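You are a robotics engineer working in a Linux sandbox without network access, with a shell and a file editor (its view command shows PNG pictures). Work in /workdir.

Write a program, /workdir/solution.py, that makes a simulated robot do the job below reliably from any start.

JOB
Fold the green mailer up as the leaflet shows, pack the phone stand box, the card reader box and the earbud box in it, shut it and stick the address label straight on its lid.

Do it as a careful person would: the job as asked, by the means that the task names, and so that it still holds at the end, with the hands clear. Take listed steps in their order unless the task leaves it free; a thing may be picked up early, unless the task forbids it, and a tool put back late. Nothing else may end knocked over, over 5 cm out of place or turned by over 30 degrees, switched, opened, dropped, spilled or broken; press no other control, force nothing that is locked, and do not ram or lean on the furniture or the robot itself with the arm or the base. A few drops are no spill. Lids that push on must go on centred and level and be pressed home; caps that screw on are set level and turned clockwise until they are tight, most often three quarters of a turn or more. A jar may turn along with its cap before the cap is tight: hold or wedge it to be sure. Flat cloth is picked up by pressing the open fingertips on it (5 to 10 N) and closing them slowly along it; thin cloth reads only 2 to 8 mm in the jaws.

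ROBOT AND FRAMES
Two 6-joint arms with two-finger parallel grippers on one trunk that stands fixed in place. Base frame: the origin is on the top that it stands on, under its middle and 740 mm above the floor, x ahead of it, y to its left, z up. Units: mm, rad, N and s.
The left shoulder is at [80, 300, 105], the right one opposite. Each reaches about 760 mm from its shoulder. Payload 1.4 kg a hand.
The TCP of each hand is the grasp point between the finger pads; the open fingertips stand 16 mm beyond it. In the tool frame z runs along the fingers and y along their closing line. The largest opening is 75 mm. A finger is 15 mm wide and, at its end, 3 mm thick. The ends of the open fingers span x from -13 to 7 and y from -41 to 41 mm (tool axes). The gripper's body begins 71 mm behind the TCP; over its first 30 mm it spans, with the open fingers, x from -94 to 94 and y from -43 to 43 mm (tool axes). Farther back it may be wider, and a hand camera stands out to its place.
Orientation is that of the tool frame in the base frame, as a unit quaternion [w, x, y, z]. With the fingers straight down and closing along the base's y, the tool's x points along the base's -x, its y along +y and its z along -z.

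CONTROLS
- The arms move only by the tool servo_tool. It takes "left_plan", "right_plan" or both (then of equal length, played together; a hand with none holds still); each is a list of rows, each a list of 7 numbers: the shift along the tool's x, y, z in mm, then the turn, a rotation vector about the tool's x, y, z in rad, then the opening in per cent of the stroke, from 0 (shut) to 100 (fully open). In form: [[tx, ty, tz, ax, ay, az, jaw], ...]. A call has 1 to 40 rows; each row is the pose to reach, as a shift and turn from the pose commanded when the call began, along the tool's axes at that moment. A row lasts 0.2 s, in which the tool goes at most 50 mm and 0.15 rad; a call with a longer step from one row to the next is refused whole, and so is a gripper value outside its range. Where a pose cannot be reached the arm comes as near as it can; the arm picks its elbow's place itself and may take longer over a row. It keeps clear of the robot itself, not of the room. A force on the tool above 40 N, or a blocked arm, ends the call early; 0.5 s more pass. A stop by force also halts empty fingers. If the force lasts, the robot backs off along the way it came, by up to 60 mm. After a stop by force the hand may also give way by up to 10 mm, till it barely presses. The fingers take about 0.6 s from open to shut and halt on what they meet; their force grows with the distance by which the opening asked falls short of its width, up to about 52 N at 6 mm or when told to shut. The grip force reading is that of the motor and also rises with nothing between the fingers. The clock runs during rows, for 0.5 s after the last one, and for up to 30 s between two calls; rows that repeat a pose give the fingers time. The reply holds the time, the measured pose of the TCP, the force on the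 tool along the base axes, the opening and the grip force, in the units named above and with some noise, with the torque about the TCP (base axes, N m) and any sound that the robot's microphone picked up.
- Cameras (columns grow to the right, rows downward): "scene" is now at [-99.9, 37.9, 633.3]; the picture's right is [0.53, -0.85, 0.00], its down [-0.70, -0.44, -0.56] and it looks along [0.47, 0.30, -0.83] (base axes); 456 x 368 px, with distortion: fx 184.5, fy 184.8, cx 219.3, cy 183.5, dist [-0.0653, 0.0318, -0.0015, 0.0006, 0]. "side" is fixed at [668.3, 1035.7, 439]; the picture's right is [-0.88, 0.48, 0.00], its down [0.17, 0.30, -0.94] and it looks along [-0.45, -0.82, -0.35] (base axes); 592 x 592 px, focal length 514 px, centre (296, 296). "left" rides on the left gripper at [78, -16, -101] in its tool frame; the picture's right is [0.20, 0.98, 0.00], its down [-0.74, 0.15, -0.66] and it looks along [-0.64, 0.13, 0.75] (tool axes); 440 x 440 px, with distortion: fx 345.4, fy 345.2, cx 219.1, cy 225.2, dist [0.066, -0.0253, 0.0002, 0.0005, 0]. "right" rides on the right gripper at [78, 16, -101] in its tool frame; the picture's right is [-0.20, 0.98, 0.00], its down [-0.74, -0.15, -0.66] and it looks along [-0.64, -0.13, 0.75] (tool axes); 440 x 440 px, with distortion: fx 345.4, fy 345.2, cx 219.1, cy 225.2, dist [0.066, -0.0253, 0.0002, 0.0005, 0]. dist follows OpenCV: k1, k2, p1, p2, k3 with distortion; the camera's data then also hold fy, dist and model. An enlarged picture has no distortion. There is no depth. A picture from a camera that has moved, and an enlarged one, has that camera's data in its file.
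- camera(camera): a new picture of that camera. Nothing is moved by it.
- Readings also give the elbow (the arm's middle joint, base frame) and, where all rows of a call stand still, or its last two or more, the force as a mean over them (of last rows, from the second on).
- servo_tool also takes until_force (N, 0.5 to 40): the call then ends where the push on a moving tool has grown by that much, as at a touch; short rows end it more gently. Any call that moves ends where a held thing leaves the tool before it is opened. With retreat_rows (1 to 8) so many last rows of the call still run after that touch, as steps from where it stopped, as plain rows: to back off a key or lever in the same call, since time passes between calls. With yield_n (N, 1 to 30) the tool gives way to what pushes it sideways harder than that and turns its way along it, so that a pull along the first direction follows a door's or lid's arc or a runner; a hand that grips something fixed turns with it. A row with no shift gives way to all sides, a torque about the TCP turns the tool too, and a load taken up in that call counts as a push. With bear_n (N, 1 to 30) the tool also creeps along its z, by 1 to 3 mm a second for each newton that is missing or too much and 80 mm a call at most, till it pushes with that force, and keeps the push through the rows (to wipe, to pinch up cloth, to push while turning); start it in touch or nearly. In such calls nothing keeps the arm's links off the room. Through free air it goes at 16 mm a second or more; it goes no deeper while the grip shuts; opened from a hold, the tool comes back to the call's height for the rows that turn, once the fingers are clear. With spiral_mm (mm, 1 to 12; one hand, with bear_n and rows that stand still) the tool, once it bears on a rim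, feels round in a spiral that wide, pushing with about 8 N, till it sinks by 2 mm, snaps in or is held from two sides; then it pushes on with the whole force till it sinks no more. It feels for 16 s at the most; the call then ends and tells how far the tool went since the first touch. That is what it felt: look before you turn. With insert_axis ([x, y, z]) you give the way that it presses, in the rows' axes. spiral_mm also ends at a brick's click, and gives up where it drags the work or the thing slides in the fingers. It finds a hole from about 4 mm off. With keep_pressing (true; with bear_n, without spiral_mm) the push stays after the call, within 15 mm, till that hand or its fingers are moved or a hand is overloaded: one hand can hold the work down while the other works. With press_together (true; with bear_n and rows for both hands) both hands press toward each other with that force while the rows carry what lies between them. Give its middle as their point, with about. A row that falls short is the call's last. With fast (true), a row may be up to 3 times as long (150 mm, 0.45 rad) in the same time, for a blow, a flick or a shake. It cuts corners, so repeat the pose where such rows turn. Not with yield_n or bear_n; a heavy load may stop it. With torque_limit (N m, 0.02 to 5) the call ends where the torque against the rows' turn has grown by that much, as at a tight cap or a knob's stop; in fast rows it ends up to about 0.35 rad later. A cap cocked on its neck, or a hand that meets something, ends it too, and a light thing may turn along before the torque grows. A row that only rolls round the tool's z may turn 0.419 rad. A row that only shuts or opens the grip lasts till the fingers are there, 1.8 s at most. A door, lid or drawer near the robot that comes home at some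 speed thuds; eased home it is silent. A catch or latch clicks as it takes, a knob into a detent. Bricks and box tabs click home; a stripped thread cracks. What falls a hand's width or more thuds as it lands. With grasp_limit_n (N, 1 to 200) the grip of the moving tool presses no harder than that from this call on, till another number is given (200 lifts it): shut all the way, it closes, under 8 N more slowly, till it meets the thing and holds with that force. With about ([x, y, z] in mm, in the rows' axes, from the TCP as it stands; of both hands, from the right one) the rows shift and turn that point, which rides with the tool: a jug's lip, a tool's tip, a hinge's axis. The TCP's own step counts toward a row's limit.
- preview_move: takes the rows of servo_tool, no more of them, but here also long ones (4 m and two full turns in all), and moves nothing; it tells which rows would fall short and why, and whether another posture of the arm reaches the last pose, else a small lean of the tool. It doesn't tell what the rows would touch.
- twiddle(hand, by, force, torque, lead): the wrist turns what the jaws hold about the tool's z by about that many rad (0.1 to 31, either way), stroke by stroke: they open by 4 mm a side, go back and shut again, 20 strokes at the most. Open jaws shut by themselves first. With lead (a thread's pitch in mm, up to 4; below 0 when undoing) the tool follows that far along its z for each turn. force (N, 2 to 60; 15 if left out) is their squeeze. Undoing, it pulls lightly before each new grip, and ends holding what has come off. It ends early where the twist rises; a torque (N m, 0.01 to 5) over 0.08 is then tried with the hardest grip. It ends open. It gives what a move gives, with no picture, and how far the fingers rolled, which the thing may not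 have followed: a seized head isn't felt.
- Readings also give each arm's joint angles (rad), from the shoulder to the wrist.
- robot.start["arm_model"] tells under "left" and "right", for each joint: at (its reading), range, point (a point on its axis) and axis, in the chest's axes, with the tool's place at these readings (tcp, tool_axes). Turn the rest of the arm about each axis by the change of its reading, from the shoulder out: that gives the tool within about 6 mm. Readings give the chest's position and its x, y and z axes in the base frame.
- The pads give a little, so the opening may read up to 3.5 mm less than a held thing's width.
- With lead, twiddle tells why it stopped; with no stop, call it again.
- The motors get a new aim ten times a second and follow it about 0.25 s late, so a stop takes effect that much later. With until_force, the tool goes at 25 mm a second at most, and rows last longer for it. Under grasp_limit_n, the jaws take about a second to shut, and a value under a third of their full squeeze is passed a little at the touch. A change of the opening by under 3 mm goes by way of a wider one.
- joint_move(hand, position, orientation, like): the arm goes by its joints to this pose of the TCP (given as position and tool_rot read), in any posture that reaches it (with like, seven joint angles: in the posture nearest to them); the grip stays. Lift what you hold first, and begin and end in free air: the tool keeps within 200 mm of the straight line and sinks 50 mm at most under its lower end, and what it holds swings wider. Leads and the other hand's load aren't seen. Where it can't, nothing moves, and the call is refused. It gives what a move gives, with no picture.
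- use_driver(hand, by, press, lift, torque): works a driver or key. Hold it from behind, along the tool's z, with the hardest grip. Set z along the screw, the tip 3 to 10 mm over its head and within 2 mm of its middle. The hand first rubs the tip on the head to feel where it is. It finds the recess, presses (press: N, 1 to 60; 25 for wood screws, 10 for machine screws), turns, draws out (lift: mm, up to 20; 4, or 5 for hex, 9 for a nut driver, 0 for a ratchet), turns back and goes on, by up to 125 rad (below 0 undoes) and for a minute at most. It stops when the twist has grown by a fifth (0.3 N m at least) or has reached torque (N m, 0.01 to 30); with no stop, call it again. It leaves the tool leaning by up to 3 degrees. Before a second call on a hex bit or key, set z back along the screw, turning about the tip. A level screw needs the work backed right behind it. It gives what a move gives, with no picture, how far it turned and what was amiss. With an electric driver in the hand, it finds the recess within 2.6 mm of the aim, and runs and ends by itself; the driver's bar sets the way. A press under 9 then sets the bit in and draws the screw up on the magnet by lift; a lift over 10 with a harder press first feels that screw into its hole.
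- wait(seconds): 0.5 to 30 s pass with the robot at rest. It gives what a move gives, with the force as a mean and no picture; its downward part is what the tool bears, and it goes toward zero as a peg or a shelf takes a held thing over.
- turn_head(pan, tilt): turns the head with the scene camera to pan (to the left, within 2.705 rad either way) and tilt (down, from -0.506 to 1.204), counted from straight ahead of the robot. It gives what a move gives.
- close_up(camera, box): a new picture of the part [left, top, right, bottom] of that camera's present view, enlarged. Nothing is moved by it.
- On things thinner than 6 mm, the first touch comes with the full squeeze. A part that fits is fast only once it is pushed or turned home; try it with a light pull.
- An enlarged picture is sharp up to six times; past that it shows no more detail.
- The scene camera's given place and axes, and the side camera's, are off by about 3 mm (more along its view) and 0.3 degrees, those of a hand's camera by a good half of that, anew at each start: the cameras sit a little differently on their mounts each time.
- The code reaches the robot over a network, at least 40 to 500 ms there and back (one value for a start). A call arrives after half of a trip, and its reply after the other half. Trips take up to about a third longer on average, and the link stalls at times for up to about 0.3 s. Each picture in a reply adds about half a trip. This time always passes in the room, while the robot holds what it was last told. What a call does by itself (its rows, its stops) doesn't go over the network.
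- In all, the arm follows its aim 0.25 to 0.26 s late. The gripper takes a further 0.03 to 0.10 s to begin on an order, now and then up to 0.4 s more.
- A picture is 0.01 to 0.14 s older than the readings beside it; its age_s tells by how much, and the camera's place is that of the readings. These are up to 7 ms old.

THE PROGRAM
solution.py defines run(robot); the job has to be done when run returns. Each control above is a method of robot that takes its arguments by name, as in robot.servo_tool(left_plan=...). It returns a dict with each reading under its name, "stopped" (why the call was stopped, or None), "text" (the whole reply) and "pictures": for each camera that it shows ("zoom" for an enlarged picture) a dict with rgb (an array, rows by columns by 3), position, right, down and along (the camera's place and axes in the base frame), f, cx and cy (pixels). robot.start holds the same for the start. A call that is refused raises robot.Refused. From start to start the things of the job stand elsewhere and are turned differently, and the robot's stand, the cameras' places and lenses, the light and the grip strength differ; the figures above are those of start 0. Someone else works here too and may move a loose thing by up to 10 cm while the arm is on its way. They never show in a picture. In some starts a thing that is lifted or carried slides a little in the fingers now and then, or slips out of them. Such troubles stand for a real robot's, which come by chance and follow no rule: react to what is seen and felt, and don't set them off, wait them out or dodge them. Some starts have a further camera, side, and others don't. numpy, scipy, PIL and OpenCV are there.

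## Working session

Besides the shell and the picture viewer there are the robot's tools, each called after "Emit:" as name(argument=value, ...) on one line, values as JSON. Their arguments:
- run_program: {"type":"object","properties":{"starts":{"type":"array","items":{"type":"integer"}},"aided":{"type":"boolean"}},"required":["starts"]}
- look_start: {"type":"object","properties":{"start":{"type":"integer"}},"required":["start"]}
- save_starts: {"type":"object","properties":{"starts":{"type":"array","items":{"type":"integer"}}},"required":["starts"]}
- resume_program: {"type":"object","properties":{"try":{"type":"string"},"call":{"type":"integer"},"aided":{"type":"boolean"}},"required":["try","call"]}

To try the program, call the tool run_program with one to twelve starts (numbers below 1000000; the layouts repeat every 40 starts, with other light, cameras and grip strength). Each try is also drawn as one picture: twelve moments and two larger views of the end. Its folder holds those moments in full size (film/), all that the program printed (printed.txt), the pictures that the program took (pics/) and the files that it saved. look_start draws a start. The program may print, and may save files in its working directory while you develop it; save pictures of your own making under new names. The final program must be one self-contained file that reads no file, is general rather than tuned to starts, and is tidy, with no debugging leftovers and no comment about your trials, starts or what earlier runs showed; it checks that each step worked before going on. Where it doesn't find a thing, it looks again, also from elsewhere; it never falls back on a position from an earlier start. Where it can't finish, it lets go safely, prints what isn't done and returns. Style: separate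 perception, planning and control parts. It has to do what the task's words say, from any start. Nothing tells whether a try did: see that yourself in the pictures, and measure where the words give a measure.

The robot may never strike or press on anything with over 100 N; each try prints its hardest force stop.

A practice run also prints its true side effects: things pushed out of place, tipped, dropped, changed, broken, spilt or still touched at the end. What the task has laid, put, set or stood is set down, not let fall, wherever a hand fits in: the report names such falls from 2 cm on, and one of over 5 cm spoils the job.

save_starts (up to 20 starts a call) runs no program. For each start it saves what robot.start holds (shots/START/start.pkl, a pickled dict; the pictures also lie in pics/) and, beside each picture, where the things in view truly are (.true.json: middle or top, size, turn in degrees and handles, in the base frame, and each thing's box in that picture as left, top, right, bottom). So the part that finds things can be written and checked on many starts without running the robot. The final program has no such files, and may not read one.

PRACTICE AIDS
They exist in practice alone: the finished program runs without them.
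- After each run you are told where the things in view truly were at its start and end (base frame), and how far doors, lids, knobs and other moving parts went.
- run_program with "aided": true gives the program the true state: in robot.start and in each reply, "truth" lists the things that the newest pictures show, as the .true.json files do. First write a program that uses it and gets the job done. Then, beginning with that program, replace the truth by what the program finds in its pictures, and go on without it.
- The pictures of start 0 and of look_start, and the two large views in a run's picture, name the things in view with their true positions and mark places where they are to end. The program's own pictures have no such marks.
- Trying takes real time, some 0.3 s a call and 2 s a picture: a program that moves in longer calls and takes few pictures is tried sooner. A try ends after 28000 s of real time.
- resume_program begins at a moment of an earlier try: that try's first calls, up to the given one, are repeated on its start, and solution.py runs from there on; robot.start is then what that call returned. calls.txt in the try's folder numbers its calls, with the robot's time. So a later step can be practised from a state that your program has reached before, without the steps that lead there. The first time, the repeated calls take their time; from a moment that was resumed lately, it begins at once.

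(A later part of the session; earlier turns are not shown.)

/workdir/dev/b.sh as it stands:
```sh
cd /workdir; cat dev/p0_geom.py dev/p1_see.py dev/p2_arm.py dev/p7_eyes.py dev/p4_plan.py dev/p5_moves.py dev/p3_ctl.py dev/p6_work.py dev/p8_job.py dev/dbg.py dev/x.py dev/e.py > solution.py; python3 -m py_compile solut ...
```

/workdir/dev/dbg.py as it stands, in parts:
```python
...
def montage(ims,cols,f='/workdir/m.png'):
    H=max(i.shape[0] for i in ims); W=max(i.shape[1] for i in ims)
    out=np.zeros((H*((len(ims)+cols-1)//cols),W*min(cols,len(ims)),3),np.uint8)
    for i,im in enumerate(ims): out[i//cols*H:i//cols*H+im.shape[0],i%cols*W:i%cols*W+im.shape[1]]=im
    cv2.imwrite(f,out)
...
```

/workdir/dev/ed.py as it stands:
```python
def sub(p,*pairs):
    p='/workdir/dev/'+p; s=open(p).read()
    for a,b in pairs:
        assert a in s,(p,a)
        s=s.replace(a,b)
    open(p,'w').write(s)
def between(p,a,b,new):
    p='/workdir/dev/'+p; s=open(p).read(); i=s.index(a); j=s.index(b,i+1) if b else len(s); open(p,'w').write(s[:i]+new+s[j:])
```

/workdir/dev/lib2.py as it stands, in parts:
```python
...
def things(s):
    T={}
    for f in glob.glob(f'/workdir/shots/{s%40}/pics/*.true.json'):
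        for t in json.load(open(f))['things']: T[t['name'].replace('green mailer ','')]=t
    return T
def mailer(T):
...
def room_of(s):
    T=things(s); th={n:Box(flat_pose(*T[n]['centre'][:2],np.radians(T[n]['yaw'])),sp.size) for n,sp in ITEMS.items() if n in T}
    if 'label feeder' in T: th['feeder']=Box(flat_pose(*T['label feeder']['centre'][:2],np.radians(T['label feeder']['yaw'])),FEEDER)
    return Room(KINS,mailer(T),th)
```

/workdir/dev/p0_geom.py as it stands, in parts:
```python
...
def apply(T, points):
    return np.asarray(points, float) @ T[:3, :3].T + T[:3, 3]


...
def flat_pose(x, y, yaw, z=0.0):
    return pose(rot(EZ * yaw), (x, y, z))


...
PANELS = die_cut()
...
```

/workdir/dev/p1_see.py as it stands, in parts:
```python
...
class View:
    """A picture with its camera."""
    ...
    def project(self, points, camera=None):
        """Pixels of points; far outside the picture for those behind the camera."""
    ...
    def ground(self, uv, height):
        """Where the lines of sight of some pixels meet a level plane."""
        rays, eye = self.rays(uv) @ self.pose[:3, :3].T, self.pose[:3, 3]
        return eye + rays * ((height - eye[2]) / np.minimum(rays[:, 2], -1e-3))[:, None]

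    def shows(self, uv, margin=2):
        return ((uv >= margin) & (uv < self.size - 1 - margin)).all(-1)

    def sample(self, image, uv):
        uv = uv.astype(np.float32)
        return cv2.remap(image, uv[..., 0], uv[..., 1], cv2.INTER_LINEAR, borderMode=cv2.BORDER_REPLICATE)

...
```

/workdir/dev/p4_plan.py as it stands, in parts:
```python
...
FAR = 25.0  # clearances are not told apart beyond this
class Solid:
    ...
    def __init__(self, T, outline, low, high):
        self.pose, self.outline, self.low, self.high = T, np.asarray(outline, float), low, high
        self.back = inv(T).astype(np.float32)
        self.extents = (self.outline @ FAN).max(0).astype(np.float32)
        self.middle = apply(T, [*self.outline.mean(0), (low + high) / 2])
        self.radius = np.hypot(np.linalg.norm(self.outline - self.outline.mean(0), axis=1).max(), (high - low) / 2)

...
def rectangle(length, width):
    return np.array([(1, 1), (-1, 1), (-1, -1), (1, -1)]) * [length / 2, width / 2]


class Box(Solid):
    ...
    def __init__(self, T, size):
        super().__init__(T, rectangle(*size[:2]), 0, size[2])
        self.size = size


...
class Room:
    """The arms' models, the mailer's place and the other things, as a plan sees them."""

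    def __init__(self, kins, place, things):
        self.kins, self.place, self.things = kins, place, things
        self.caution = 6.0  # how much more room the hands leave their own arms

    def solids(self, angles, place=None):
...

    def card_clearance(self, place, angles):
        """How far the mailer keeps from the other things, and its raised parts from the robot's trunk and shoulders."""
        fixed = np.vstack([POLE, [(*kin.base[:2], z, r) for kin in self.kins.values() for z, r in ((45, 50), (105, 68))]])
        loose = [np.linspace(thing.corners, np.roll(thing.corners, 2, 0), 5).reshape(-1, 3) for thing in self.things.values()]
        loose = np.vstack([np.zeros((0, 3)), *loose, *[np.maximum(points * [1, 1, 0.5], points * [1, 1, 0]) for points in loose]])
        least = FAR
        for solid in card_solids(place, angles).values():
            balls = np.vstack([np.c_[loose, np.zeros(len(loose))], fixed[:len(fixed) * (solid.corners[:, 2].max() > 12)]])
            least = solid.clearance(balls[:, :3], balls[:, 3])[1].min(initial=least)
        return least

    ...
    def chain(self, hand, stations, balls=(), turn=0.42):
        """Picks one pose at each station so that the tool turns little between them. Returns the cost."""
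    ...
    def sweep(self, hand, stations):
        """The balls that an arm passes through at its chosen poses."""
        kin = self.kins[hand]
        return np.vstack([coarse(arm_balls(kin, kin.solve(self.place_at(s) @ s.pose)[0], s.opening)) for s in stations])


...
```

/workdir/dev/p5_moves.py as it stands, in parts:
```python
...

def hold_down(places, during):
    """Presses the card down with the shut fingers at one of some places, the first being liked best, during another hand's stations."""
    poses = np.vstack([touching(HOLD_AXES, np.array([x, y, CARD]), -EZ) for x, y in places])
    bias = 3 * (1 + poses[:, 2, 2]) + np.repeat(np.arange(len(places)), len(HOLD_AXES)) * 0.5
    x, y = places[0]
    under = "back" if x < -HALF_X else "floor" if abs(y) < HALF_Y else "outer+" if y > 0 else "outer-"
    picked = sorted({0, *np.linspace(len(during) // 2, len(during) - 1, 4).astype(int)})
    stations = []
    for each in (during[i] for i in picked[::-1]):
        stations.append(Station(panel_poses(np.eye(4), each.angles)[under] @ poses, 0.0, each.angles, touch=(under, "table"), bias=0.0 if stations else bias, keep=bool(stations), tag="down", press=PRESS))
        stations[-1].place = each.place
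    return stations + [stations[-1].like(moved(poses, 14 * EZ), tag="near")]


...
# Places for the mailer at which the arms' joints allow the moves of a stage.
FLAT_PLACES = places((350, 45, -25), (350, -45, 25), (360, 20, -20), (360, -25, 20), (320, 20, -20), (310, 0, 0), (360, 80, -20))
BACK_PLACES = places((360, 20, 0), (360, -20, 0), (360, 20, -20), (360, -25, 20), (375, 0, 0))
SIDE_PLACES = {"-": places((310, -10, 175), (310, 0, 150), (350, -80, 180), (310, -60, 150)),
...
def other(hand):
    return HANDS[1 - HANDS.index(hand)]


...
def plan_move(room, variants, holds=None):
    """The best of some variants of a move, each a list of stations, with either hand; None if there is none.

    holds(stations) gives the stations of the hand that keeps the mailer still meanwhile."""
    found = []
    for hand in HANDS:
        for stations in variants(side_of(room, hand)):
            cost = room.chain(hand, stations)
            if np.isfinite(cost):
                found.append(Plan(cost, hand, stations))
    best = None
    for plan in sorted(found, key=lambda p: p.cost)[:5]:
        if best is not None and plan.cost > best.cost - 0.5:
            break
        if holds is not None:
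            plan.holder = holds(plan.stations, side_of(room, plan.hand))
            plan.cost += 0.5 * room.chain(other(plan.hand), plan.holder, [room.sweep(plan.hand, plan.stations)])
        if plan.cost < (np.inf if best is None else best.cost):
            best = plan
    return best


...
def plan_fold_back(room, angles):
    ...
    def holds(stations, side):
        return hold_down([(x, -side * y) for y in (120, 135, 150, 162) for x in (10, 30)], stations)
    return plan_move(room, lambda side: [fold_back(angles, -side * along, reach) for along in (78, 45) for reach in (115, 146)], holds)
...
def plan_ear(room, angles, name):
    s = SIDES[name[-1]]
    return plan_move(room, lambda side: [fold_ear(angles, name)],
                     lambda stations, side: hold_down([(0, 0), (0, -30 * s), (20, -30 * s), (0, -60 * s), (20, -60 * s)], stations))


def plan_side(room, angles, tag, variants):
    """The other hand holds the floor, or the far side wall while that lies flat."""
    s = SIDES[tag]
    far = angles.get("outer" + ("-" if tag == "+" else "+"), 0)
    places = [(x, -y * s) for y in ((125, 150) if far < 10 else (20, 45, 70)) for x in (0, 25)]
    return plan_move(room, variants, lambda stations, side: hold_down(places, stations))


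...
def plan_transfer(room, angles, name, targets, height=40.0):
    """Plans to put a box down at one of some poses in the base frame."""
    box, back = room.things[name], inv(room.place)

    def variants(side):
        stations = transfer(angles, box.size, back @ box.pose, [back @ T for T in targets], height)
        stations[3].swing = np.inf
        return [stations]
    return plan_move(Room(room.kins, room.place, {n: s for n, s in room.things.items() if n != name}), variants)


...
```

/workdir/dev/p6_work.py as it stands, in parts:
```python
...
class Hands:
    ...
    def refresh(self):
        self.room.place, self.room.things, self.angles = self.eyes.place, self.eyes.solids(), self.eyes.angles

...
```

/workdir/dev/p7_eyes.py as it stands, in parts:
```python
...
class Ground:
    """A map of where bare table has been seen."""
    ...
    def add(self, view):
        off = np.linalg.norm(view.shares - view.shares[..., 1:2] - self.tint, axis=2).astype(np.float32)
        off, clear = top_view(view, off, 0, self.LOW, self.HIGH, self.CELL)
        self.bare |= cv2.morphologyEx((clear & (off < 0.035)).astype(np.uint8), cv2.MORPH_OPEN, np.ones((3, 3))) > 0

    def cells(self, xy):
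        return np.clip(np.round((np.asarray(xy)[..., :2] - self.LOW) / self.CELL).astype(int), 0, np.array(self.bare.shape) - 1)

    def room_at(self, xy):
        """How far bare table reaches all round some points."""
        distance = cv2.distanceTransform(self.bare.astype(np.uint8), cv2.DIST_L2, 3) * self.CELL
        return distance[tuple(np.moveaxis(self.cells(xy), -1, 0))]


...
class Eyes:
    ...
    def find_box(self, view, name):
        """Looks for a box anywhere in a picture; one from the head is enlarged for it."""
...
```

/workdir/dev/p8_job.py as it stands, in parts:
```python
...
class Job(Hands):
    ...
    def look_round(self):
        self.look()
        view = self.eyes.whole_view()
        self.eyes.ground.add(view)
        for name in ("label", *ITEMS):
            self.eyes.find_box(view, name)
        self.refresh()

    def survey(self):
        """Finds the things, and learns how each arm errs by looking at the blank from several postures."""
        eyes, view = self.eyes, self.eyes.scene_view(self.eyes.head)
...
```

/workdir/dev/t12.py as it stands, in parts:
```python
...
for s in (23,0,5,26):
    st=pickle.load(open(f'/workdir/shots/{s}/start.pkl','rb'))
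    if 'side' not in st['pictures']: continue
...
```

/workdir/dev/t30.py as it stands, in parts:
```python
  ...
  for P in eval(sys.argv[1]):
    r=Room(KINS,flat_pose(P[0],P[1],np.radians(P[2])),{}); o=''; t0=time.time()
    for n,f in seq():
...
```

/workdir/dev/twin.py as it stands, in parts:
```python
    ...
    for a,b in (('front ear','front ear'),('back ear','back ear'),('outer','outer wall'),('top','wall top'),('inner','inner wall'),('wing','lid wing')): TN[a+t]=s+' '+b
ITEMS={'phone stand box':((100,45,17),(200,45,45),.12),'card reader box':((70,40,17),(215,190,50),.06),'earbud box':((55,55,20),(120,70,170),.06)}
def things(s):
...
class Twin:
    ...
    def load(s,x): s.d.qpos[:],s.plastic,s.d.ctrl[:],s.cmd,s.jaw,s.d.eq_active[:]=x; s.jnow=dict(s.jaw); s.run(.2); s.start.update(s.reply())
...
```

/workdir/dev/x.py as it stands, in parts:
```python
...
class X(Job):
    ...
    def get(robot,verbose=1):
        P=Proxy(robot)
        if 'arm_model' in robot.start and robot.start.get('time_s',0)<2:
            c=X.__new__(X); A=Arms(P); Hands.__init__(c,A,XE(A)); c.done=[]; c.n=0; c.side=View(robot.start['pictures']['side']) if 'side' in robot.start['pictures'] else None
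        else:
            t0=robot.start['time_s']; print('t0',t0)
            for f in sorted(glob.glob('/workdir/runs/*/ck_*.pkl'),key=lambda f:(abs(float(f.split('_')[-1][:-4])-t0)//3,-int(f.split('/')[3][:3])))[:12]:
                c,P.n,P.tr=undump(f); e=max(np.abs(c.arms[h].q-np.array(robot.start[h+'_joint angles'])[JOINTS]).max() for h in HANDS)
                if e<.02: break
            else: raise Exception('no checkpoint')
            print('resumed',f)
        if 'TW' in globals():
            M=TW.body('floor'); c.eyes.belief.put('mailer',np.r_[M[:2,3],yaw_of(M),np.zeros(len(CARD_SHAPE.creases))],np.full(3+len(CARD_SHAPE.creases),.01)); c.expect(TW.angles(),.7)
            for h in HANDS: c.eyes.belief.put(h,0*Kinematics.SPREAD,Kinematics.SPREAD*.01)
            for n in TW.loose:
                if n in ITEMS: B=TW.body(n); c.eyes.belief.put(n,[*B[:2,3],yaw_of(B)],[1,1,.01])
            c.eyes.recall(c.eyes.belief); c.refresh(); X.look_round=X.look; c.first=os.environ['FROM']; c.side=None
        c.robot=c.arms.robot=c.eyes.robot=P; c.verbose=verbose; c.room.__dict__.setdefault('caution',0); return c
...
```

```bash
cd /workdir/dev; export MALLOC_TRIM_THRESHOLD_=1000000000 MALLOC_MMAP_THRESHOLD_=1000000000
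cat > t44.py <<'E'
from lib2 import *
ims=[]; k=6.
for s in map(int,sys.argv[1:]):
    st=pickle.load(open(f'/workdir/shots/{s}/start.pkl','rb')); T=things(s); M=mailer(T)
    xs=np.arange(800,-400,-k); ys=np.arange(850,-850,-k); G=np.stack([*np.meshgrid(xs,ys,indexing='ij'),np.zeros((len(xs),len(ys)))],-1)
    im=np.zeros(G.shape,np.uint8); v=View(st['pictures']['scene']); uv=v.project(G); ok=v.shows(uv); im[ok]=(255*(v.sample(v.rgb,uv)[ok][:,::-1]/255.)**0.6).astype(np.uint8)
    px=lambda P: np.round(np.stack([(850-P[...,1])/k,(800-P[...,0])/k],-1)).astype(np.int32)
    g=Ground(v,M); g.add(v); b=g.bare[tuple(np.moveaxis(g.cells(G),-1,0))]
    cs,_=cv2.findContours(b.astype(np.uint8),cv2.RETR_LIST,cv2.CHAIN_APPROX_SIMPLE); cv2.drawContours(im,cs,-1,(0,255,255),1)
    cv2.polylines(im,[px(apply(flat_pose(350,45,-.436),np.c_[PANELS['floor'].outline,np.zeros(4)]))],True,(0,0,255))
    for n in ('phone stand box','card reader box','earbud box','label feeder'):
        if n in T:
            t=T[n]; P=apply(flat_pose(*t['centre'][:2],np.radians(t['yaw'])),np.array([[1,1,0],[1,-1,0],[-1,-1,0],[-1,1,0]])*t['size']/2); cv2.polylines(im,[px(P)],True,(255,255,0),1)
    for c in ((60,300),(60,-300),(0,0)): cv2.circle(im,tuple(px(np.array(c,float)).tolist()),7,(255,0,255),1)
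    cv2.putText(im,str(s),(3,18),0,0.6,(255,255,255),2); ims.append(im)
montage(ims,5)
E
python3 t44.py $(seq 0 19)
```

```text
(no output)
```

View /workdir/m.png

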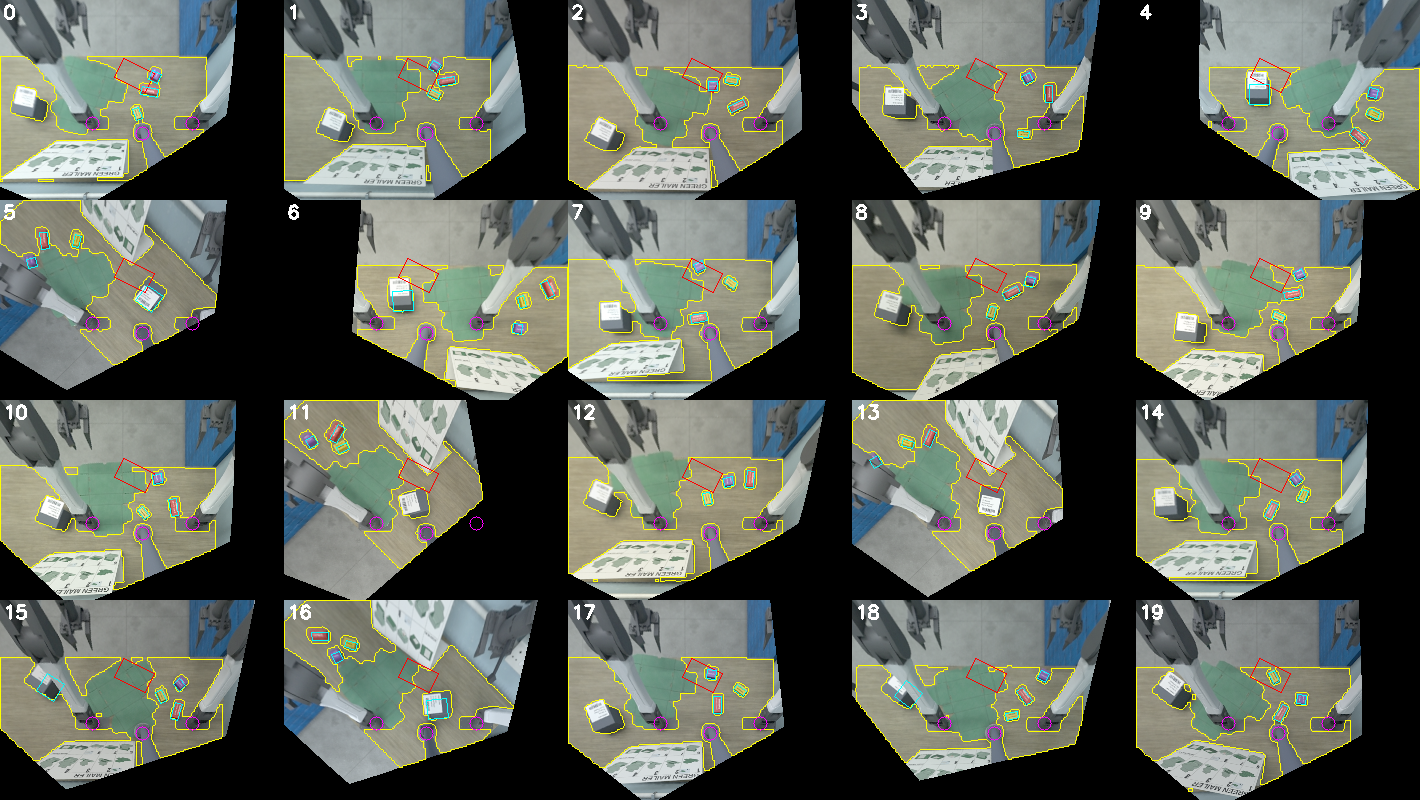

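```bash
cd /workdir/dev; export MALLOC_TRIM_THRESHOLD_=1000000000 MALLOC_MMAP_THRESHOLD_=1000000000
python3 - <<'E'
from ed import *
sub('p7_eyes.py',('''    def room_at(self, xy):''','''    def outline(self):
        """The table's outline: the hull of the larger bare patches."""
        _, patches, stats, _ = cv2.connectedComponentsWithStats(self.bare.astype(np.uint8))
        cells = np.argwhere(self.bare & (stats[patches, 4] > 80))
        return cv2.convexHull((self.LOW + cells * self.CELL).astype(np.float32))

    def room_at(self, xy):'''))
sub('p4_plan.py',('''    def __init__(self, kins, place, things):
        self.kins, self.place, self.things = kins, place, things
''','''    def __init__(self, kins, place, things):
        self.kins, self.place, self.things = kins, place, things
        self.table = np.float32(rectangle(2000, 2000))
'''),('''    def card_clearance(self, place, angles):
        """How far the mailer keeps from the other things, and its raised parts from the robot's trunk and shoulders."""''','''    def inland(self, point):
        """How far a point lies within the table's edge."""
        return cv2.pointPolygonTest(self.table, (float(point[0]), float(point[1])), True)

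    def card_clearance(self, place, angles):
        """How far the mailer keeps from tipping off the table and from the other things, and its raised parts from the robot."""'''),
("        least = FAR\n        for solid in card_solids","        least = min(self.inland(apply(place, (-20, 0, 0))) - 40, FAR)\n        for solid in card_solids"))
sub('p5_moves.py',('''def hold_down(places, during):
    """Presses the card down with the shut fingers at one of some places, the first being liked best, during another hand's stations."""
''','''def hold_down(room, places, during):
    """Presses the card down with the shut fingers at one of some places, the first being liked best, during another hand's stations."""
    places = [xy for xy in places if room.inland(apply(room.place, (*xy, 0))) > 8]
    if not places:
        return None
'''),("return hold_down([","return hold_down(room, ["),("side: hold_down([","side: hold_down(room, ["),("hold_down(places, stations)","hold_down(room, places, stations)"),
("plan.cost += 0.5 * room.chain(other(plan.hand), plan.holder, [room.sweep(plan.hand, plan.stations)])","plan.cost += 0.5 * room.chain(other(plan.hand), plan.holder, [room.sweep(plan.hand, plan.stations)]) if plan.holder else np.inf"),
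("for y in (120, 135, 150, 162) for x in (10, 30)]","for y in (120, 140, 160) for x in (10, 30, -15)]"),
("return plan_move(Room(room.kins, room.place, {n: s for n, s in room.things.items() if n != name}), variants)","return plan_move(room.without(name), variants)"))
sub('p4_plan.py',('''    def inland(self, point):''','''    def without(self, *names):
        room = copy.copy(self)
        room.things = {name: thing for name, thing in self.things.items() if name not in names}
        return room

    def inland(self, point):'''))
sub('p8_job.py',('''                    eyes.find_box(view, name)
        self.refresh()

    def park''','''                    eyes.find_box(view, name)
        self.room.table = eyes.ground.outline()
        self.refresh()

    def park'''))
sub('p5_moves.py',("FLAT_PLACES = places((350, 45, -25), (350, -45, 25), (360, 20, -20), (360, -25, 20), (320, 20, -20), (310, 0, 0), (360, 80, -20))",
"FLAT_PLACES = places((345, 35, -25), (345, -35, 25), (355, 20, -20), (355, -25, 20), (320, 20, -20), (310, 0, 0), (355, 80, -20))"),
("BACK_PLACES = places((360, 20, 0), (360, -20, 0), (360, 20, -20), (360, -25, 20), (375, 0, 0))","BACK_PLACES = places((345, 10, 0), (360, 20, 0), (335, 0, -15), (335, 0, 15), (360, 20, -20), (360, -25, 20), (375, 0, 0))"))
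E
sed -i 's/r=Room(KINS,flat_pose(P\[0\],P\[1\],np.radians(P\[2\])),{}); o=/r=Room(KINS,flat_pose(P[0],P[1],np.radians(P[2])),{}); r.table=np.float32([(-400,-900),(400,-900),(400,900),(-400,900)]); o=/' t30.py
(B=53 python3 t30.py "[(345,35,-25),(345,10,0),(335,0,-15)]" pi ben crease back fe be & B=53 python3 t30.py "[(345,-35,25),(355,20,-20),(360,20,0)]" pi ben crease back fe be; wait); cd ..; sh dev/b.sh
```

```text
(345, 35, -25)  pi-:l0.7(58) pi+:l0.5(58) bend:r0.3(153) crease:r1.2(96) back:l1.0(y-46 lid (-16,25,-72)) fe-:r1.5 be-:r1.7 fe+:l2.3 be+:l1.4 21s
(345, -35, 25)  pi-:r0.5(58) pi+:r0.8(58) bend:l0.3(153) back:r1.0(y46 lid (16,25,72)) fe-:r2.3 be-:r1.3 fe+:l1.5 be+:l1.8 21s
(355, 20, -20)  pi-:r0.9(41) pi+:l0.5(58) bend:r0.3(153) crease:r0.9(96) back:r0.8(y46 lid (29,12,108)) fe-:r1.5 be-:r1.6 fe+:l2.3 be+:l1.4 10s
(345, 10, 0)  pi-:r0.8(58) pi+:l0.6(58) back:r0.9(y46 lid (0,25,54)) fe-:r1.8 be-:r1.4 fe+:l1.8 be+:l1.5 16s
(360, 20, 0)  pi-:r0.8(58) pi+:l0.6(58) crease:r0.8(88) back:r0.9(y46 lid (0,25,54)) fe-:r1.8 be-:r1.4 fe+:l1.9 be+:l1.5 20s
(335, 0, -15)  pi-:r0.8(49) pi+:l0.5(58) bend:r0.3(153) back:r0.8(y46 lid (16,25,72)) fe-:r1.5 be-:r1.6 fe+:l2.2 be+:l1.4 13s
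```

Emit:
run_program(starts=[0,1,9,18,30,35], aided=true)

```text
start 0: the program ran to its end; ended at 491 s after 211 calls; force stops 0; side effects: order flap is still touched; picture: runs/047_start0/film.png
truly, at the start (base frame, mm): green mailer middle [305.0, 333.0, 2.0], turned 73.0 degrees; phone stand box middle [251.0, -45.0, 9.0], turned 80.0 degrees; green mailer inside top [301.0, 335.0, 3.0], turned 73.0 degrees; card reader box middle [118.0, 27.0, 9.0], turned 21.0 degrees; earbud box middle [341.0, -77.0, 10.0], turned 153.0 degrees; address label middle [181.0, 617.0, 75.0], turned 76.0 degrees; green mailer front wall middle [394.0, 306.0, 2.0], turned to 0.0 degrees (shut 90.0, open 0.0); green mailer left front ear middle [356.0, 184.0, 2.0], turned to -0.0 degrees (shut 90.0, open 0.0); green mailer right front ear middle [431.0, 428.0, 2.0], turned to -0.0 degrees (shut 90.0, open 0.0); green mailer left outer wall middle [265.0, 203.0, 2.0], turned to 0.0 degrees (shut 90.0, open 0.0); green mailer right outer wall middle [345.0, 463.0, 2.0], turned to 0.0 degrees (shut 90.0, open 0.0); green mailer left wall top middle [254.0, 169.0, 2.0], turned to 0.0 degrees (shut 90.0, open 0.0); green mailer back wall middle [215.0, 361.0, 2.0], turned to -0.0 degrees (shut 90.0, open 0.0); green mailer right wall top middle [355.0, 498.0, 2.0], turned to 0.0 degrees (shut 90.0, open 0.0); green mailer left inner wall middle [244.0, 135.0, 2.0], turned to 0.0 degrees (shut 90.0, open 0.0); green mailer left back ear middle [179.0, 239.0, 2.0], turned to 0.0 degrees (shut 90.0, open 0.0)
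truly, at the end (base frame, mm): green mailer middle [349.0, 42.0, 13.0], turned 63.0 degrees; phone stand box middle [402.0, -326.0, 9.0], turned 0.0 degrees; green mailer inside top [345.0, 44.0, 14.0], turned 63.0 degrees; card reader box middle [276.0, -322.0, 9.0], turned 89.0 degrees; earbud box middle [320.0, 644.0, 10.0], turned -135.0 degrees; address label middle [181.0, 617.0, 75.0], turned 76.0 degrees; green mailer front wall middle [399.0, 17.0, 56.0], turned to 87.2 degrees (shut 90.0, open 0.0); green mailer left front ear middle [352.0, -100.0, 57.0], turned to -25.5 degrees (shut 90.0, open 0.0); green mailer right front ear middle [467.0, 122.0, 57.0], turned to -25.5 degrees (shut 90.0, open 0.0); green mailer left outer wall middle [287.0, -78.0, 13.0], turned to 0.0 degrees (shut 90.0, open 0.0); green mailer back wall middle [267.0, 85.0, 7.0], turned to 19.9 degrees (shut 90.0, open 0.0); green mailer right outer wall middle [411.0, 163.0, 13.0], turned to 0.5 degrees (shut 90.0, open 0.0); green mailer left wall top middle [270.0, -110.0, 13.0], turned to -0.5 degrees (shut 90.0, open 0.0); green mailer left back ear middle [209.0, -29.0, 7.0], turned to 0.3 degrees (shut 90.0, open 0.0); green mailer right wall top middle [428.0, 195.0, 14.0], turned to -0.7 degrees (shut 90.0, open 0.0); green mailer left inner wall middle [253.0, -139.0, 24.0], turned to 20.3 degrees (shut 90.0, open 0.0)
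truly, parts that move: green mailer front wall turns from 90 (shut) to 0 (open) degrees: 0 at the start, 0 to 153.1 on the way, 87.2 at the end; green mailer left front ear turns from 90 (shut) to 0 (open) degrees: -0 at the start, -47.7 to -0 on the way, -25.5 at the end; green mailer right front ear turns from 90 (shut) to 0 (open) degrees: -0 at the start, -47.7 to -0 on the way, -25.5 at the end; green mailer left outer wall turns from 90 (shut) to 0 (open) degrees: 0 at the start, -0.1 to 0.5 on the way, 0 at the end; green mailer right outer wall turns from 90 (shut) to 0 (open) degrees: 0 at the start, -0.2 to 2 on the way, 0.5 at the end; green mailer left wall top turns from 90 (shut) to 0 (open) degrees: 0 at the start, -0.6 to 2.6 on the way, -0.5 at the end; green mailer back wall turns from 90 (shut) to 0 (open) degrees: -0 at the start, -0.1 to 93.7 on the way, 19.9 at the end; green mailer right wall top turns from 90 (shut) to 0 (open) degrees: 0 at the start, -0.8 to 1.9 on the way, -0.7 at the end
Trouble('no way to do it was found')

start 1: the program ran to its end; ended at 906 s after 394 calls; force stops 0; side effects: none; picture: runs/047_start1/film.png
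truly, at the start (base frame, mm): green mailer middle [309.0, 278.0, 2.0], turned 90.0 degrees; phone stand box middle [315.0, -124.0, 9.0], turned -80.0 degrees; green mailer inside top [305.0, 278.0, 3.0], turned 90.0 degrees; card reader box middle [234.0, -48.0, 9.0], turned -116.0 degrees; earbud box middle [400.0, -55.0, 10.0], turned 57.0 degrees; address label middle [56.0, 488.0, 75.0], turned 68.0 degrees; green mailer front wall middle [403.0, 279.0, 2.0], turned to 0.0 degrees (shut 90.0, open 0.0); green mailer right front ear middle [401.0, 406.0, 2.0], turned to -0.0 degrees (shut 90.0, open 0.0); green mailer left front ear middle [402.0, 151.0, 2.0], turned to -0.0 degrees (shut 90.0, open 0.0); green mailer right outer wall middle [308.0, 414.0, 2.0], turned to 0.0 degrees (shut 90.0, open 0.0); green mailer left outer wall middle [310.0, 142.0, 2.0], turned to 0.0 degrees (shut 90.0, open 0.0); green mailer right wall top middle [308.0, 450.0, 2.0], turned to 0.0 degrees (shut 90.0, open 0.0); green mailer back wall middle [215.0, 277.0, 2.0], turned to -0.0 degrees (shut 90.0, open 0.0); green mailer left wall top middle [310.0, 106.0, 2.0], turned to 0.0 degrees (shut 90.0, open 0.0); green mailer right inner wall middle [308.0, 485.0, 2.0], turned to 0.0 degrees (shut 90.0, open 0.0); green mailer right back ear middle [216.0, 405.0, 2.0], turned to 0.0 degrees (shut 90.0, open 0.0)
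truly, at the end (base frame, mm): green mailer middle [310.0, -12.0, 2.0], turned -95.0 degrees; phone stand box middle [98.0, 670.0, 9.0], turned 136.0 degrees; green mailer inside top [314.0, -13.0, 3.0], turned -95.0 degrees; card reader box middle [406.0, -325.0, 9.0], turned 180.0 degrees; earbud box middle [249.0, -325.0, 10.0], turned 135.0 degrees; address label middle [56.0, 488.0, 75.0], turned 68.0 degrees; green mailer right front ear middle [265.0, -114.0, 34.0], turned to 78.1 degrees (shut 90.0, open 0.0); green mailer left inner wall middle [329.0, 187.0, 25.0], turned to 35.6 degrees (shut 90.0, open 0.0); green mailer right inner wall middle [291.0, -216.0, 14.0], turned to 22.5 degrees (shut 90.0, open 0.0); green mailer right wall top middle [294.0, -184.0, 2.0], turned to 0.5 degrees (shut 90.0, open 0.0); green mailer right outer wall middle [297.0, -148.0, 2.0], turned to -0.0 degrees (shut 90.0, open 0.0); green mailer left wall top middle [326.0, 159.0, 5.0], turned to -1.3 degrees (shut 90.0, open 0.0); green mailer right back ear middle [346.0, -120.0, 40.0], turned to 81.0 degrees (shut 90.0, open 0.0); green mailer left outer wall middle [323.0, 123.0, 3.0], turned to 3.3 degrees (shut 90.0, open 0.0); green mailer left front ear middle [285.0, 96.0, 34.0], turned to 78.3 degrees (shut 90.0, open 0.0); green mailer left back ear middle [366.0, 88.0, 40.0], turned to 78.1 degrees (shut 90.0, open 0.0)
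truly, parts that move: green mailer front wall turns from 90 (shut) to 0 (open) degrees: 0 at the start, 0 to 153.1 on the way, 88 at the end; green mailer right front ear turns from 90 (shut) to 0 (open) degrees: -0 at the start, -47.7 to 132 on the way, 78.1 at the end; green mailer left front ear turns from 90 (shut) to 0 (open) degrees: -0 at the start, -47.7 to 132.3 on the way, 78.3 at the end; green mailer right outer wall turns from 90 (shut) to 0 (open) degrees: 0 at the start, -0.1 to 3.7 on the way, -0 at the end; green mailer left outer wall turns from 90 (shut) to 0 (open) degrees: 0 at the start, -0.1 to 20.1 on the way, 3.3 at the end; green mailer right wall top turns from 90 (shut) to 0 (open) degrees: 0 at the start, -0.6 to 2.7 on the way, 0.5 at the end; green mailer back wall turns from 90 (shut) to 0 (open) degrees: -0 at the start, -0.1 to 143.2 on the way, 71.8 at the end; green mailer left wall top turns from 90 (shut) to 0 (open) degrees: 0 at the start, -1.3 to 13.1 on the way, -1.3 at the end
Trouble('no way to do it was found')

start 9: the program ran to its end; ended at 1027 s after 431 calls; force stops 0; side effects: none; picture: runs/047_start9/film.png
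truly, at the start (base frame, mm): green mailer middle [296.0, 206.0, 2.0], turned 77.0 degrees; phone stand box middle [236.0, -88.0, 9.0], turned -79.0 degrees; green mailer inside top [292.0, 207.0, 3.0], turned 77.0 degrees; card reader box middle [102.0, -4.0, 9.0], turned 67.0 degrees; earbud box middle [354.0, -126.0, 10.0], turned -66.0 degrees; address label middle [48.0, 491.0, 75.0], turned 83.0 degrees; green mailer right front ear middle [415.0, 308.0, 2.0], turned to -0.0 degrees (shut 90.0, open 0.0); green mailer right outer wall middle [327.0, 338.0, 2.0], turned to 0.0 degrees (shut 90.0, open 0.0); green mailer right wall top middle [336.0, 373.0, 2.0], turned to 0.0 degrees (shut 90.0, open 0.0); green mailer front wall middle [387.0, 184.0, 2.0], turned to 0.0 degrees (shut 90.0, open 0.0); green mailer right inner wall middle [344.0, 407.0, 2.0], turned to 0.0 degrees (shut 90.0, open 0.0); green mailer right back ear middle [235.0, 351.0, 2.0], turned to 0.0 degrees (shut 90.0, open 0.0); green mailer back wall middle [204.0, 228.0, 2.0], turned to -0.0 degrees (shut 90.0, open 0.0); green mailer left front ear middle [356.0, 60.0, 2.0], turned to -0.0 degrees (shut 90.0, open 0.0); green mailer left outer wall middle [264.0, 74.0, 2.0], turned to 0.0 degrees (shut 90.0, open 0.0); green mailer right lid wing middle [141.0, 362.0, 2.0], turned to 0.0 degrees (shut 90.0, open 0.0)
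truly, at the end (base frame, mm): green mailer middle [316.0, -10.0, 2.0], turned -95.0 degrees; phone stand box middle [323.0, -351.0, 9.0], turned 89.0 degrees; green mailer inside top [320.0, -10.0, 3.0], turned -95.0 degrees; card reader box middle [66.0, 667.0, 9.0], turned 1.0 degrees; earbud box middle [221.0, 596.0, 10.0], turned 45.0 degrees; address label middle [48.0, 491.0, 75.0], turned 83.0 degrees; green mailer left inner wall middle [333.0, 187.0, 37.0], turned to 33.2 degrees (shut 90.0, open 0.0); green mailer right front ear middle [271.0, -111.0, 34.0], turned to 78.5 degrees (shut 90.0, open 0.0); green mailer right inner wall middle [299.0, -213.0, 15.0], turned to 24.5 degrees (shut 90.0, open 0.0); green mailer left wall top middle [331.0, 161.0, 14.0], turned to -1.0 degrees (shut 90.0, open 0.0); green mailer right wall top middle [301.0, -181.0, 2.0], turned to 0.7 degrees (shut 90.0, open 0.0); green mailer right outer wall middle [304.0, -145.0, 2.0], turned to -0.0 degrees (shut 90.0, open 0.0); green mailer right back ear middle [352.0, -117.0, 40.0], turned to 80.7 degrees (shut 90.0, open 0.0); green mailer left outer wall middle [328.0, 125.0, 8.0], turned to 10.8 degrees (shut 90.0, open 0.0); green mailer left front ear middle [289.0, 98.0, 34.0], turned to 80.5 degrees (shut 90.0, open 0.0); green mailer left back ear middle [370.0, 92.0, 39.0], turned to 77.3 degrees (shut 90.0, open 0.0)
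truly, parts that move: green mailer right front ear turns from 90 (shut) to 0 (open) degrees: -0 at the start, -46.4 to 132.7 on the way, 78.5 at the end; green mailer right outer wall turns from 90 (shut) to 0 (open) degrees: 0 at the start, -0.2 to 3.5 on the way, -0 at the end; green mailer right wall top turns from 90 (shut) to 0 (open) degrees: 0 at the start, -0.6 to 2.7 on the way, 0.7 at the end; green mailer front wall turns from 90 (shut) to 0 (open) degrees: 0 at the start, 0 to 152.7 on the way, 86.3 at the end; green mailer right inner wall turns from 90 (shut) to 0 (open) degrees: 0 at the start, -1.2 to 54.9 on the way, 24.5 at the end; green mailer right back ear turns from 90 (shut) to 0 (open) degrees: 0 at the start, -9.2 to 137.2 on the way, 80.7 at the end; green mailer back wall turns from 90 (shut) to 0 (open) degrees: -0 at the start, -0.6 to 145.3 on the way, 72.3 at the end; green mailer left front ear turns from 90 (shut) to 0 (open) degrees: -0 at the start, -46.4 to 135.8 on the way, 80.5 at the end
Trouble('no way to do it was found')

start 18: the program ran to its end; ended at 822 s after 389 calls; force stops 0; side effects: none; picture: runs/047_start18/film.png
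truly, at the start (base frame, mm): green mailer middle [271.0, 169.0, 2.0], turned 103.0 degrees; phone stand box middle [226.0, -181.0, 9.0], turned -142.0 degrees; green mailer inside top [267.0, 168.0, 3.0], turned 103.0 degrees; card reader box middle [108.0, -107.0, 9.0], turned -79.0 degrees; earbud box middle [344.0, -295.0, 10.0], turned -116.0 degrees; address label middle [263.0, 490.0, 75.0], turned 51.0 degrees; green mailer right front ear middle [332.0, 314.0, 2.0], turned to -0.0 degrees (shut 90.0, open 0.0); green mailer front wall middle [362.0, 190.0, 2.0], turned to 0.0 degrees (shut 90.0, open 0.0); green mailer right outer wall middle [240.0, 301.0, 2.0], turned to 0.0 degrees (shut 90.0, open 0.0); green mailer right wall top middle [232.0, 336.0, 2.0], turned to 0.0 degrees (shut 90.0, open 0.0); green mailer right inner wall middle [224.0, 371.0, 2.0], turned to 0.0 degrees (shut 90.0, open 0.0); green mailer left front ear middle [391.0, 66.0, 2.0], turned to -0.0 degrees (shut 90.0, open 0.0); green mailer right back ear middle [152.0, 272.0, 2.0], turned to 0.0 degrees (shut 90.0, open 0.0); label feeder middle [235.0, 514.0, 38.0], turned 51.0 degrees; green mailer back wall middle [179.0, 147.0, 2.0], turned to -0.0 degrees (shut 90.0, open 0.0); green mailer left inner wall middle [319.0, -33.0, 2.0], turned to 0.0 degrees (shut 90.0, open 0.0)
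truly, at the end (base frame, mm): green mailer middle [310.0, -11.0, 2.0], turned -96.0 degrees; phone stand box middle [124.0, -471.0, 9.0], turned 179.0 degrees; green mailer inside top [314.0, -12.0, 3.0], turned -96.0 degrees; card reader box middle [73.0, 547.0, 9.0], turned 0.0 degrees; earbud box middle [344.0, -295.0, 10.0], turned -116.0 degrees; address label middle [263.0, 490.0, 75.0], turned 51.0 degrees; green mailer right front ear middle [264.0, -111.0, 34.0], turned to 81.9 degrees (shut 90.0, open 0.0); green mailer left inner wall middle [330.0, 187.0, 26.0], turned to 37.2 degrees (shut 90.0, open 0.0); green mailer left wall top middle [327.0, 159.0, 6.0], turned to -1.3 degrees (shut 90.0, open 0.0); green mailer right outer wall middle [296.0, -147.0, 2.0], turned to -0.0 degrees (shut 90.0, open 0.0); green mailer right wall top middle [293.0, -182.0, 2.0], turned to 0.3 degrees (shut 90.0, open 0.0); green mailer right inner wall middle [289.0, -215.0, 14.0], turned to 22.6 degrees (shut 90.0, open 0.0); green mailer left front ear middle [285.0, 98.0, 34.0], turned to 77.2 degrees (shut 90.0, open 0.0); green mailer left outer wall middle [323.0, 124.0, 3.0], turned to 3.4 degrees (shut 90.0, open 0.0); green mailer right back ear middle [344.0, -120.0, 39.0], turned to 80.7 degrees (shut 90.0, open 0.0); green mailer left back ear middle [366.0, 90.0, 39.0], turned to 75.5 degrees (shut 90.0, open 0.0)
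truly, parts that move: green mailer right front ear turns from 90 (shut) to 0 (open) degrees: -0 at the start, -47.9 to 137.8 on the way, 81.9 at the end; green mailer front wall turns from 90 (shut) to 0 (open) degrees: 0 at the start, 0 to 153.2 on the way, 87.6 at the end; green mailer right outer wall turns from 90 (shut) to 0 (open) degrees: 0 at the start, -0.2 to 4.7 on the way, -0 at the end; green mailer right wall top turns from 90 (shut) to 0 (open) degrees: 0 at the start, -0.5 to 4.8 on the way, 0.3 at the end; green mailer right inner wall turns from 90 (shut) to 0 (open) degrees: 0 at the start, -1.3 to 53.3 on the way, 22.6 at the end; green mailer left front ear turns from 90 (shut) to 0 (open) degrees: -0 at the start, -47.9 to 130.7 on the way, 77.2 at the end; green mailer right back ear turns from 90 (shut) to 0 (open) degrees: 0 at the start, -24.4 to 140.6 on the way, 80.7 at the end; green mailer back wall turns from 90 (shut) to 0 (open) degrees: -0 at the start, -0.4 to 146.3 on the way, 72.8 at the end
Trouble('no way to do it was found')

start 30: the program ran to its end; ended at 92 s after 44 calls; force stops 1, the hardest at 47 N; side effects: none; picture: runs/047_start30/film.png
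truly, at the start (base frame, mm): green mailer middle [259.0, 227.0, 2.0], turned 102.0 degrees; phone stand box middle [158.0, -229.0, 9.0], turned 93.0 degrees; green mailer inside top [255.0, 227.0, 3.0], turned 102.0 degrees; card reader box middle [60.0, -160.0, 9.0], turned -119.0 degrees; earbud box middle [145.0, -20.0, 10.0], turned -34.0 degrees; address label middle [61.0, 491.0, 75.0], turned 93.0 degrees; green mailer front wall middle [351.0, 247.0, 2.0], turned to 0.0 degrees (shut 90.0, open 0.0); green mailer right front ear middle [323.0, 371.0, 2.0], turned to -0.0 degrees (shut 90.0, open 0.0); green mailer left front ear middle [376.0, 122.0, 2.0], turned to -0.0 degrees (shut 90.0, open 0.0); green mailer right outer wall middle [230.0, 360.0, 2.0], turned to 0.0 degrees (shut 90.0, open 0.0); green mailer right wall top middle [223.0, 395.0, 2.0], turned to 0.0 degrees (shut 90.0, open 0.0); green mailer right inner wall middle [216.0, 430.0, 2.0], turned to 0.0 degrees (shut 90.0, open 0.0); green mailer left outer wall middle [287.0, 94.0, 2.0], turned to 0.0 degrees (shut 90.0, open 0.0); green mailer back wall middle [167.0, 208.0, 2.0], turned to -0.0 degrees (shut 90.0, open 0.0); green mailer left wall top middle [295.0, 59.0, 2.0], turned to 0.0 degrees (shut 90.0, open 0.0); green mailer right back ear middle [142.0, 333.0, 2.0], turned to 0.0 degrees (shut 90.0, open 0.0)
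truly, at the end (base frame, mm): green mailer middle [259.0, 227.0, 2.0], turned 102.0 degrees; phone stand box middle [158.0, -229.0, 9.0], turned 93.0 degrees; green mailer inside top [255.0, 227.0, 3.0], turned 102.0 degrees; card reader box middle [60.0, -160.0, 9.0], turned -119.0 degrees; earbud box middle [145.0, -20.0, 10.0], turned -34.0 degrees; address label middle [61.0, 491.0, 75.0], turned 93.0 degrees; label feeder middle [24.0, 489.0, 38.0], turned 93.0 degrees; green mailer right inner wall middle [216.0, 430.0, 2.0], turned to 0.0 degrees (shut 90.0, open 0.0); green mailer right wall top middle [223.0, 395.0, 2.0], turned to 0.0 degrees (shut 90.0, open 0.0); green mailer right back ear middle [142.0, 333.0, 2.0], turned to 0.0 degrees (shut 90.0, open 0.0); green mailer right outer wall middle [230.0, 360.0, 2.0], turned to 0.0 degrees (shut 90.0, open 0.0)
truly, parts that move: green mailer front wall turns from 90 (shut) to 0 (open) degrees: 0 at the start, 0 to 0 on the way, 0 at the end; green mailer right front ear turns from 90 (shut) to 0 (open) degrees: -0 at the start, -0 to -0 on the way, -0 at the end; green mailer left front ear turns from 90 (shut) to 0 (open) degrees: -0 at the start, -0 to -0 on the way, -0 at the end; green mailer right outer wall turns from 90 (shut) to 0 (open) degrees: 0 at the start, 0 to 0 on the way, 0 at the end; green mailer right wall top turns from 90 (shut) to 0 (open) degrees: 0 at the start, 0 to 0 on the way, 0 at the end; green mailer right inner wall turns from 90 (shut) to 0 (open) degrees: 0 at the start, 0 to 0 on the way, 0 at the end; green mailer left outer wall turns from 90 (shut) to 0 (open) degrees: 0 at the start, 0 to 0 on the way, 0 at the end; green mailer back wall turns from 90 (shut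) to 0 (open) degrees: -0 at the start, -0 to -0 on the way, -0 at the end
Trouble('stopped in row 4 (right hand): the arm was blocked (forearm on something outside); the comm

start 35: the program ran to its end; ended at 75 s after 41 calls; force stops 1, the hardest at 44 N; side effects: none; picture: runs/047_start35/film.png
truly, at the start (base frame, mm): green mailer middle [248.0, 81.0, 2.0], turned 57.0 degrees; phone stand box middle [168.0, -230.0, 9.0], turned -74.0 degrees; green mailer inside top [245.0, 84.0, 3.0], turned 57.0 degrees; card reader box middle [38.0, -140.0, 9.0], turned -57.0 degrees; earbud box middle [263.0, -190.0, 10.0], turned -147.0 degrees; address label middle [158.0, 526.0, 75.0], turned 94.0 degrees; green mailer right inner wall middle [361.0, 255.0, 2.0], turned to 0.0 degrees (shut 90.0, open 0.0); green mailer right wall top middle [342.0, 225.0, 2.0], turned to 0.0 degrees (shut 90.0, open 0.0); green mailer right outer wall middle [322.0, 195.0, 2.0], turned to 0.0 degrees (shut 90.0, open 0.0); green mailer right front ear middle [395.0, 138.0, 2.0], turned to -0.0 degrees (shut 90.0, open 0.0); green mailer right back ear middle [240.0, 239.0, 2.0], turned to 0.0 degrees (shut 90.0, open 0.0); green mailer right lid wing middle [155.0, 281.0, 2.0], turned to 0.0 degrees (shut 90.0, open 0.0); green mailer left front ear middle [256.0, -76.0, 2.0], turned to -0.0 degrees (shut 90.0, open 0.0); green mailer front wall middle [327.0, 30.0, 2.0], turned to 0.0 degrees (shut 90.0, open 0.0); green mailer back wall middle [169.0, 133.0, 2.0], turned to -0.0 degrees (shut 90.0, open 0.0); green mailer lid middle [92.0, 183.0, 2.0], turned to -0.0 degrees (shut 90.0, open 0.0)
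truly, at the end (base frame, mm): green mailer middle [248.0, 81.0, 2.0], turned 57.0 degrees; phone stand box middle [168.0, -230.0, 9.0], turned -74.0 degrees; green mailer inside top [245.0, 84.0, 3.0], turned 57.0 degrees; card reader box middle [38.0, -140.0, 9.0], turned -57.0 degrees; earbud box middle [263.0, -190.0, 10.0], turned -147.0 degrees; address label middle [158.0, 526.0, 75.0], turned 94.0 degrees
truly, parts that move: green mailer right inner wall turns from 90 (shut) to 0 (open) degrees: 0 at the start, 0 to 0 on the way, 0 at the end; green mailer right wall top turns from 90 (shut) to 0 (open) degrees: 0 at the start, 0 to 0 on the way, 0 at the end; green mailer right outer wall turns from 90 (shut) to 0 (open) degrees: 0 at the start, 0 to 0 on the way, 0 at the end; green mailer right front ear turns from 90 (shut) to 0 (open) degrees: -0 at the start, -0 to -0 on the way, -0 at the end; green mailer right back ear turns from 90 (shut) to 0 (open) degrees: 0 at the start, 0 to 0 on the way, 0 at the end; green mailer right lid wing turns from 90 (shut) to 0 (open) degrees: 0 at the start, 0 to 0 on the way, 0 at the end; green mailer left front ear turns from 90 (shut) to 0 (open) degrees: -0 at the start, -0 to -0 on the way, -0 at the end; green mailer front wall turns from 90 (shut) to 0 (open) degrees: 0 at the start, 0 to 0 on the way, 0 at the end
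Trouble('stopped in row 3 (right hand): the arm was blocked (forearm on something outside); the comm
```

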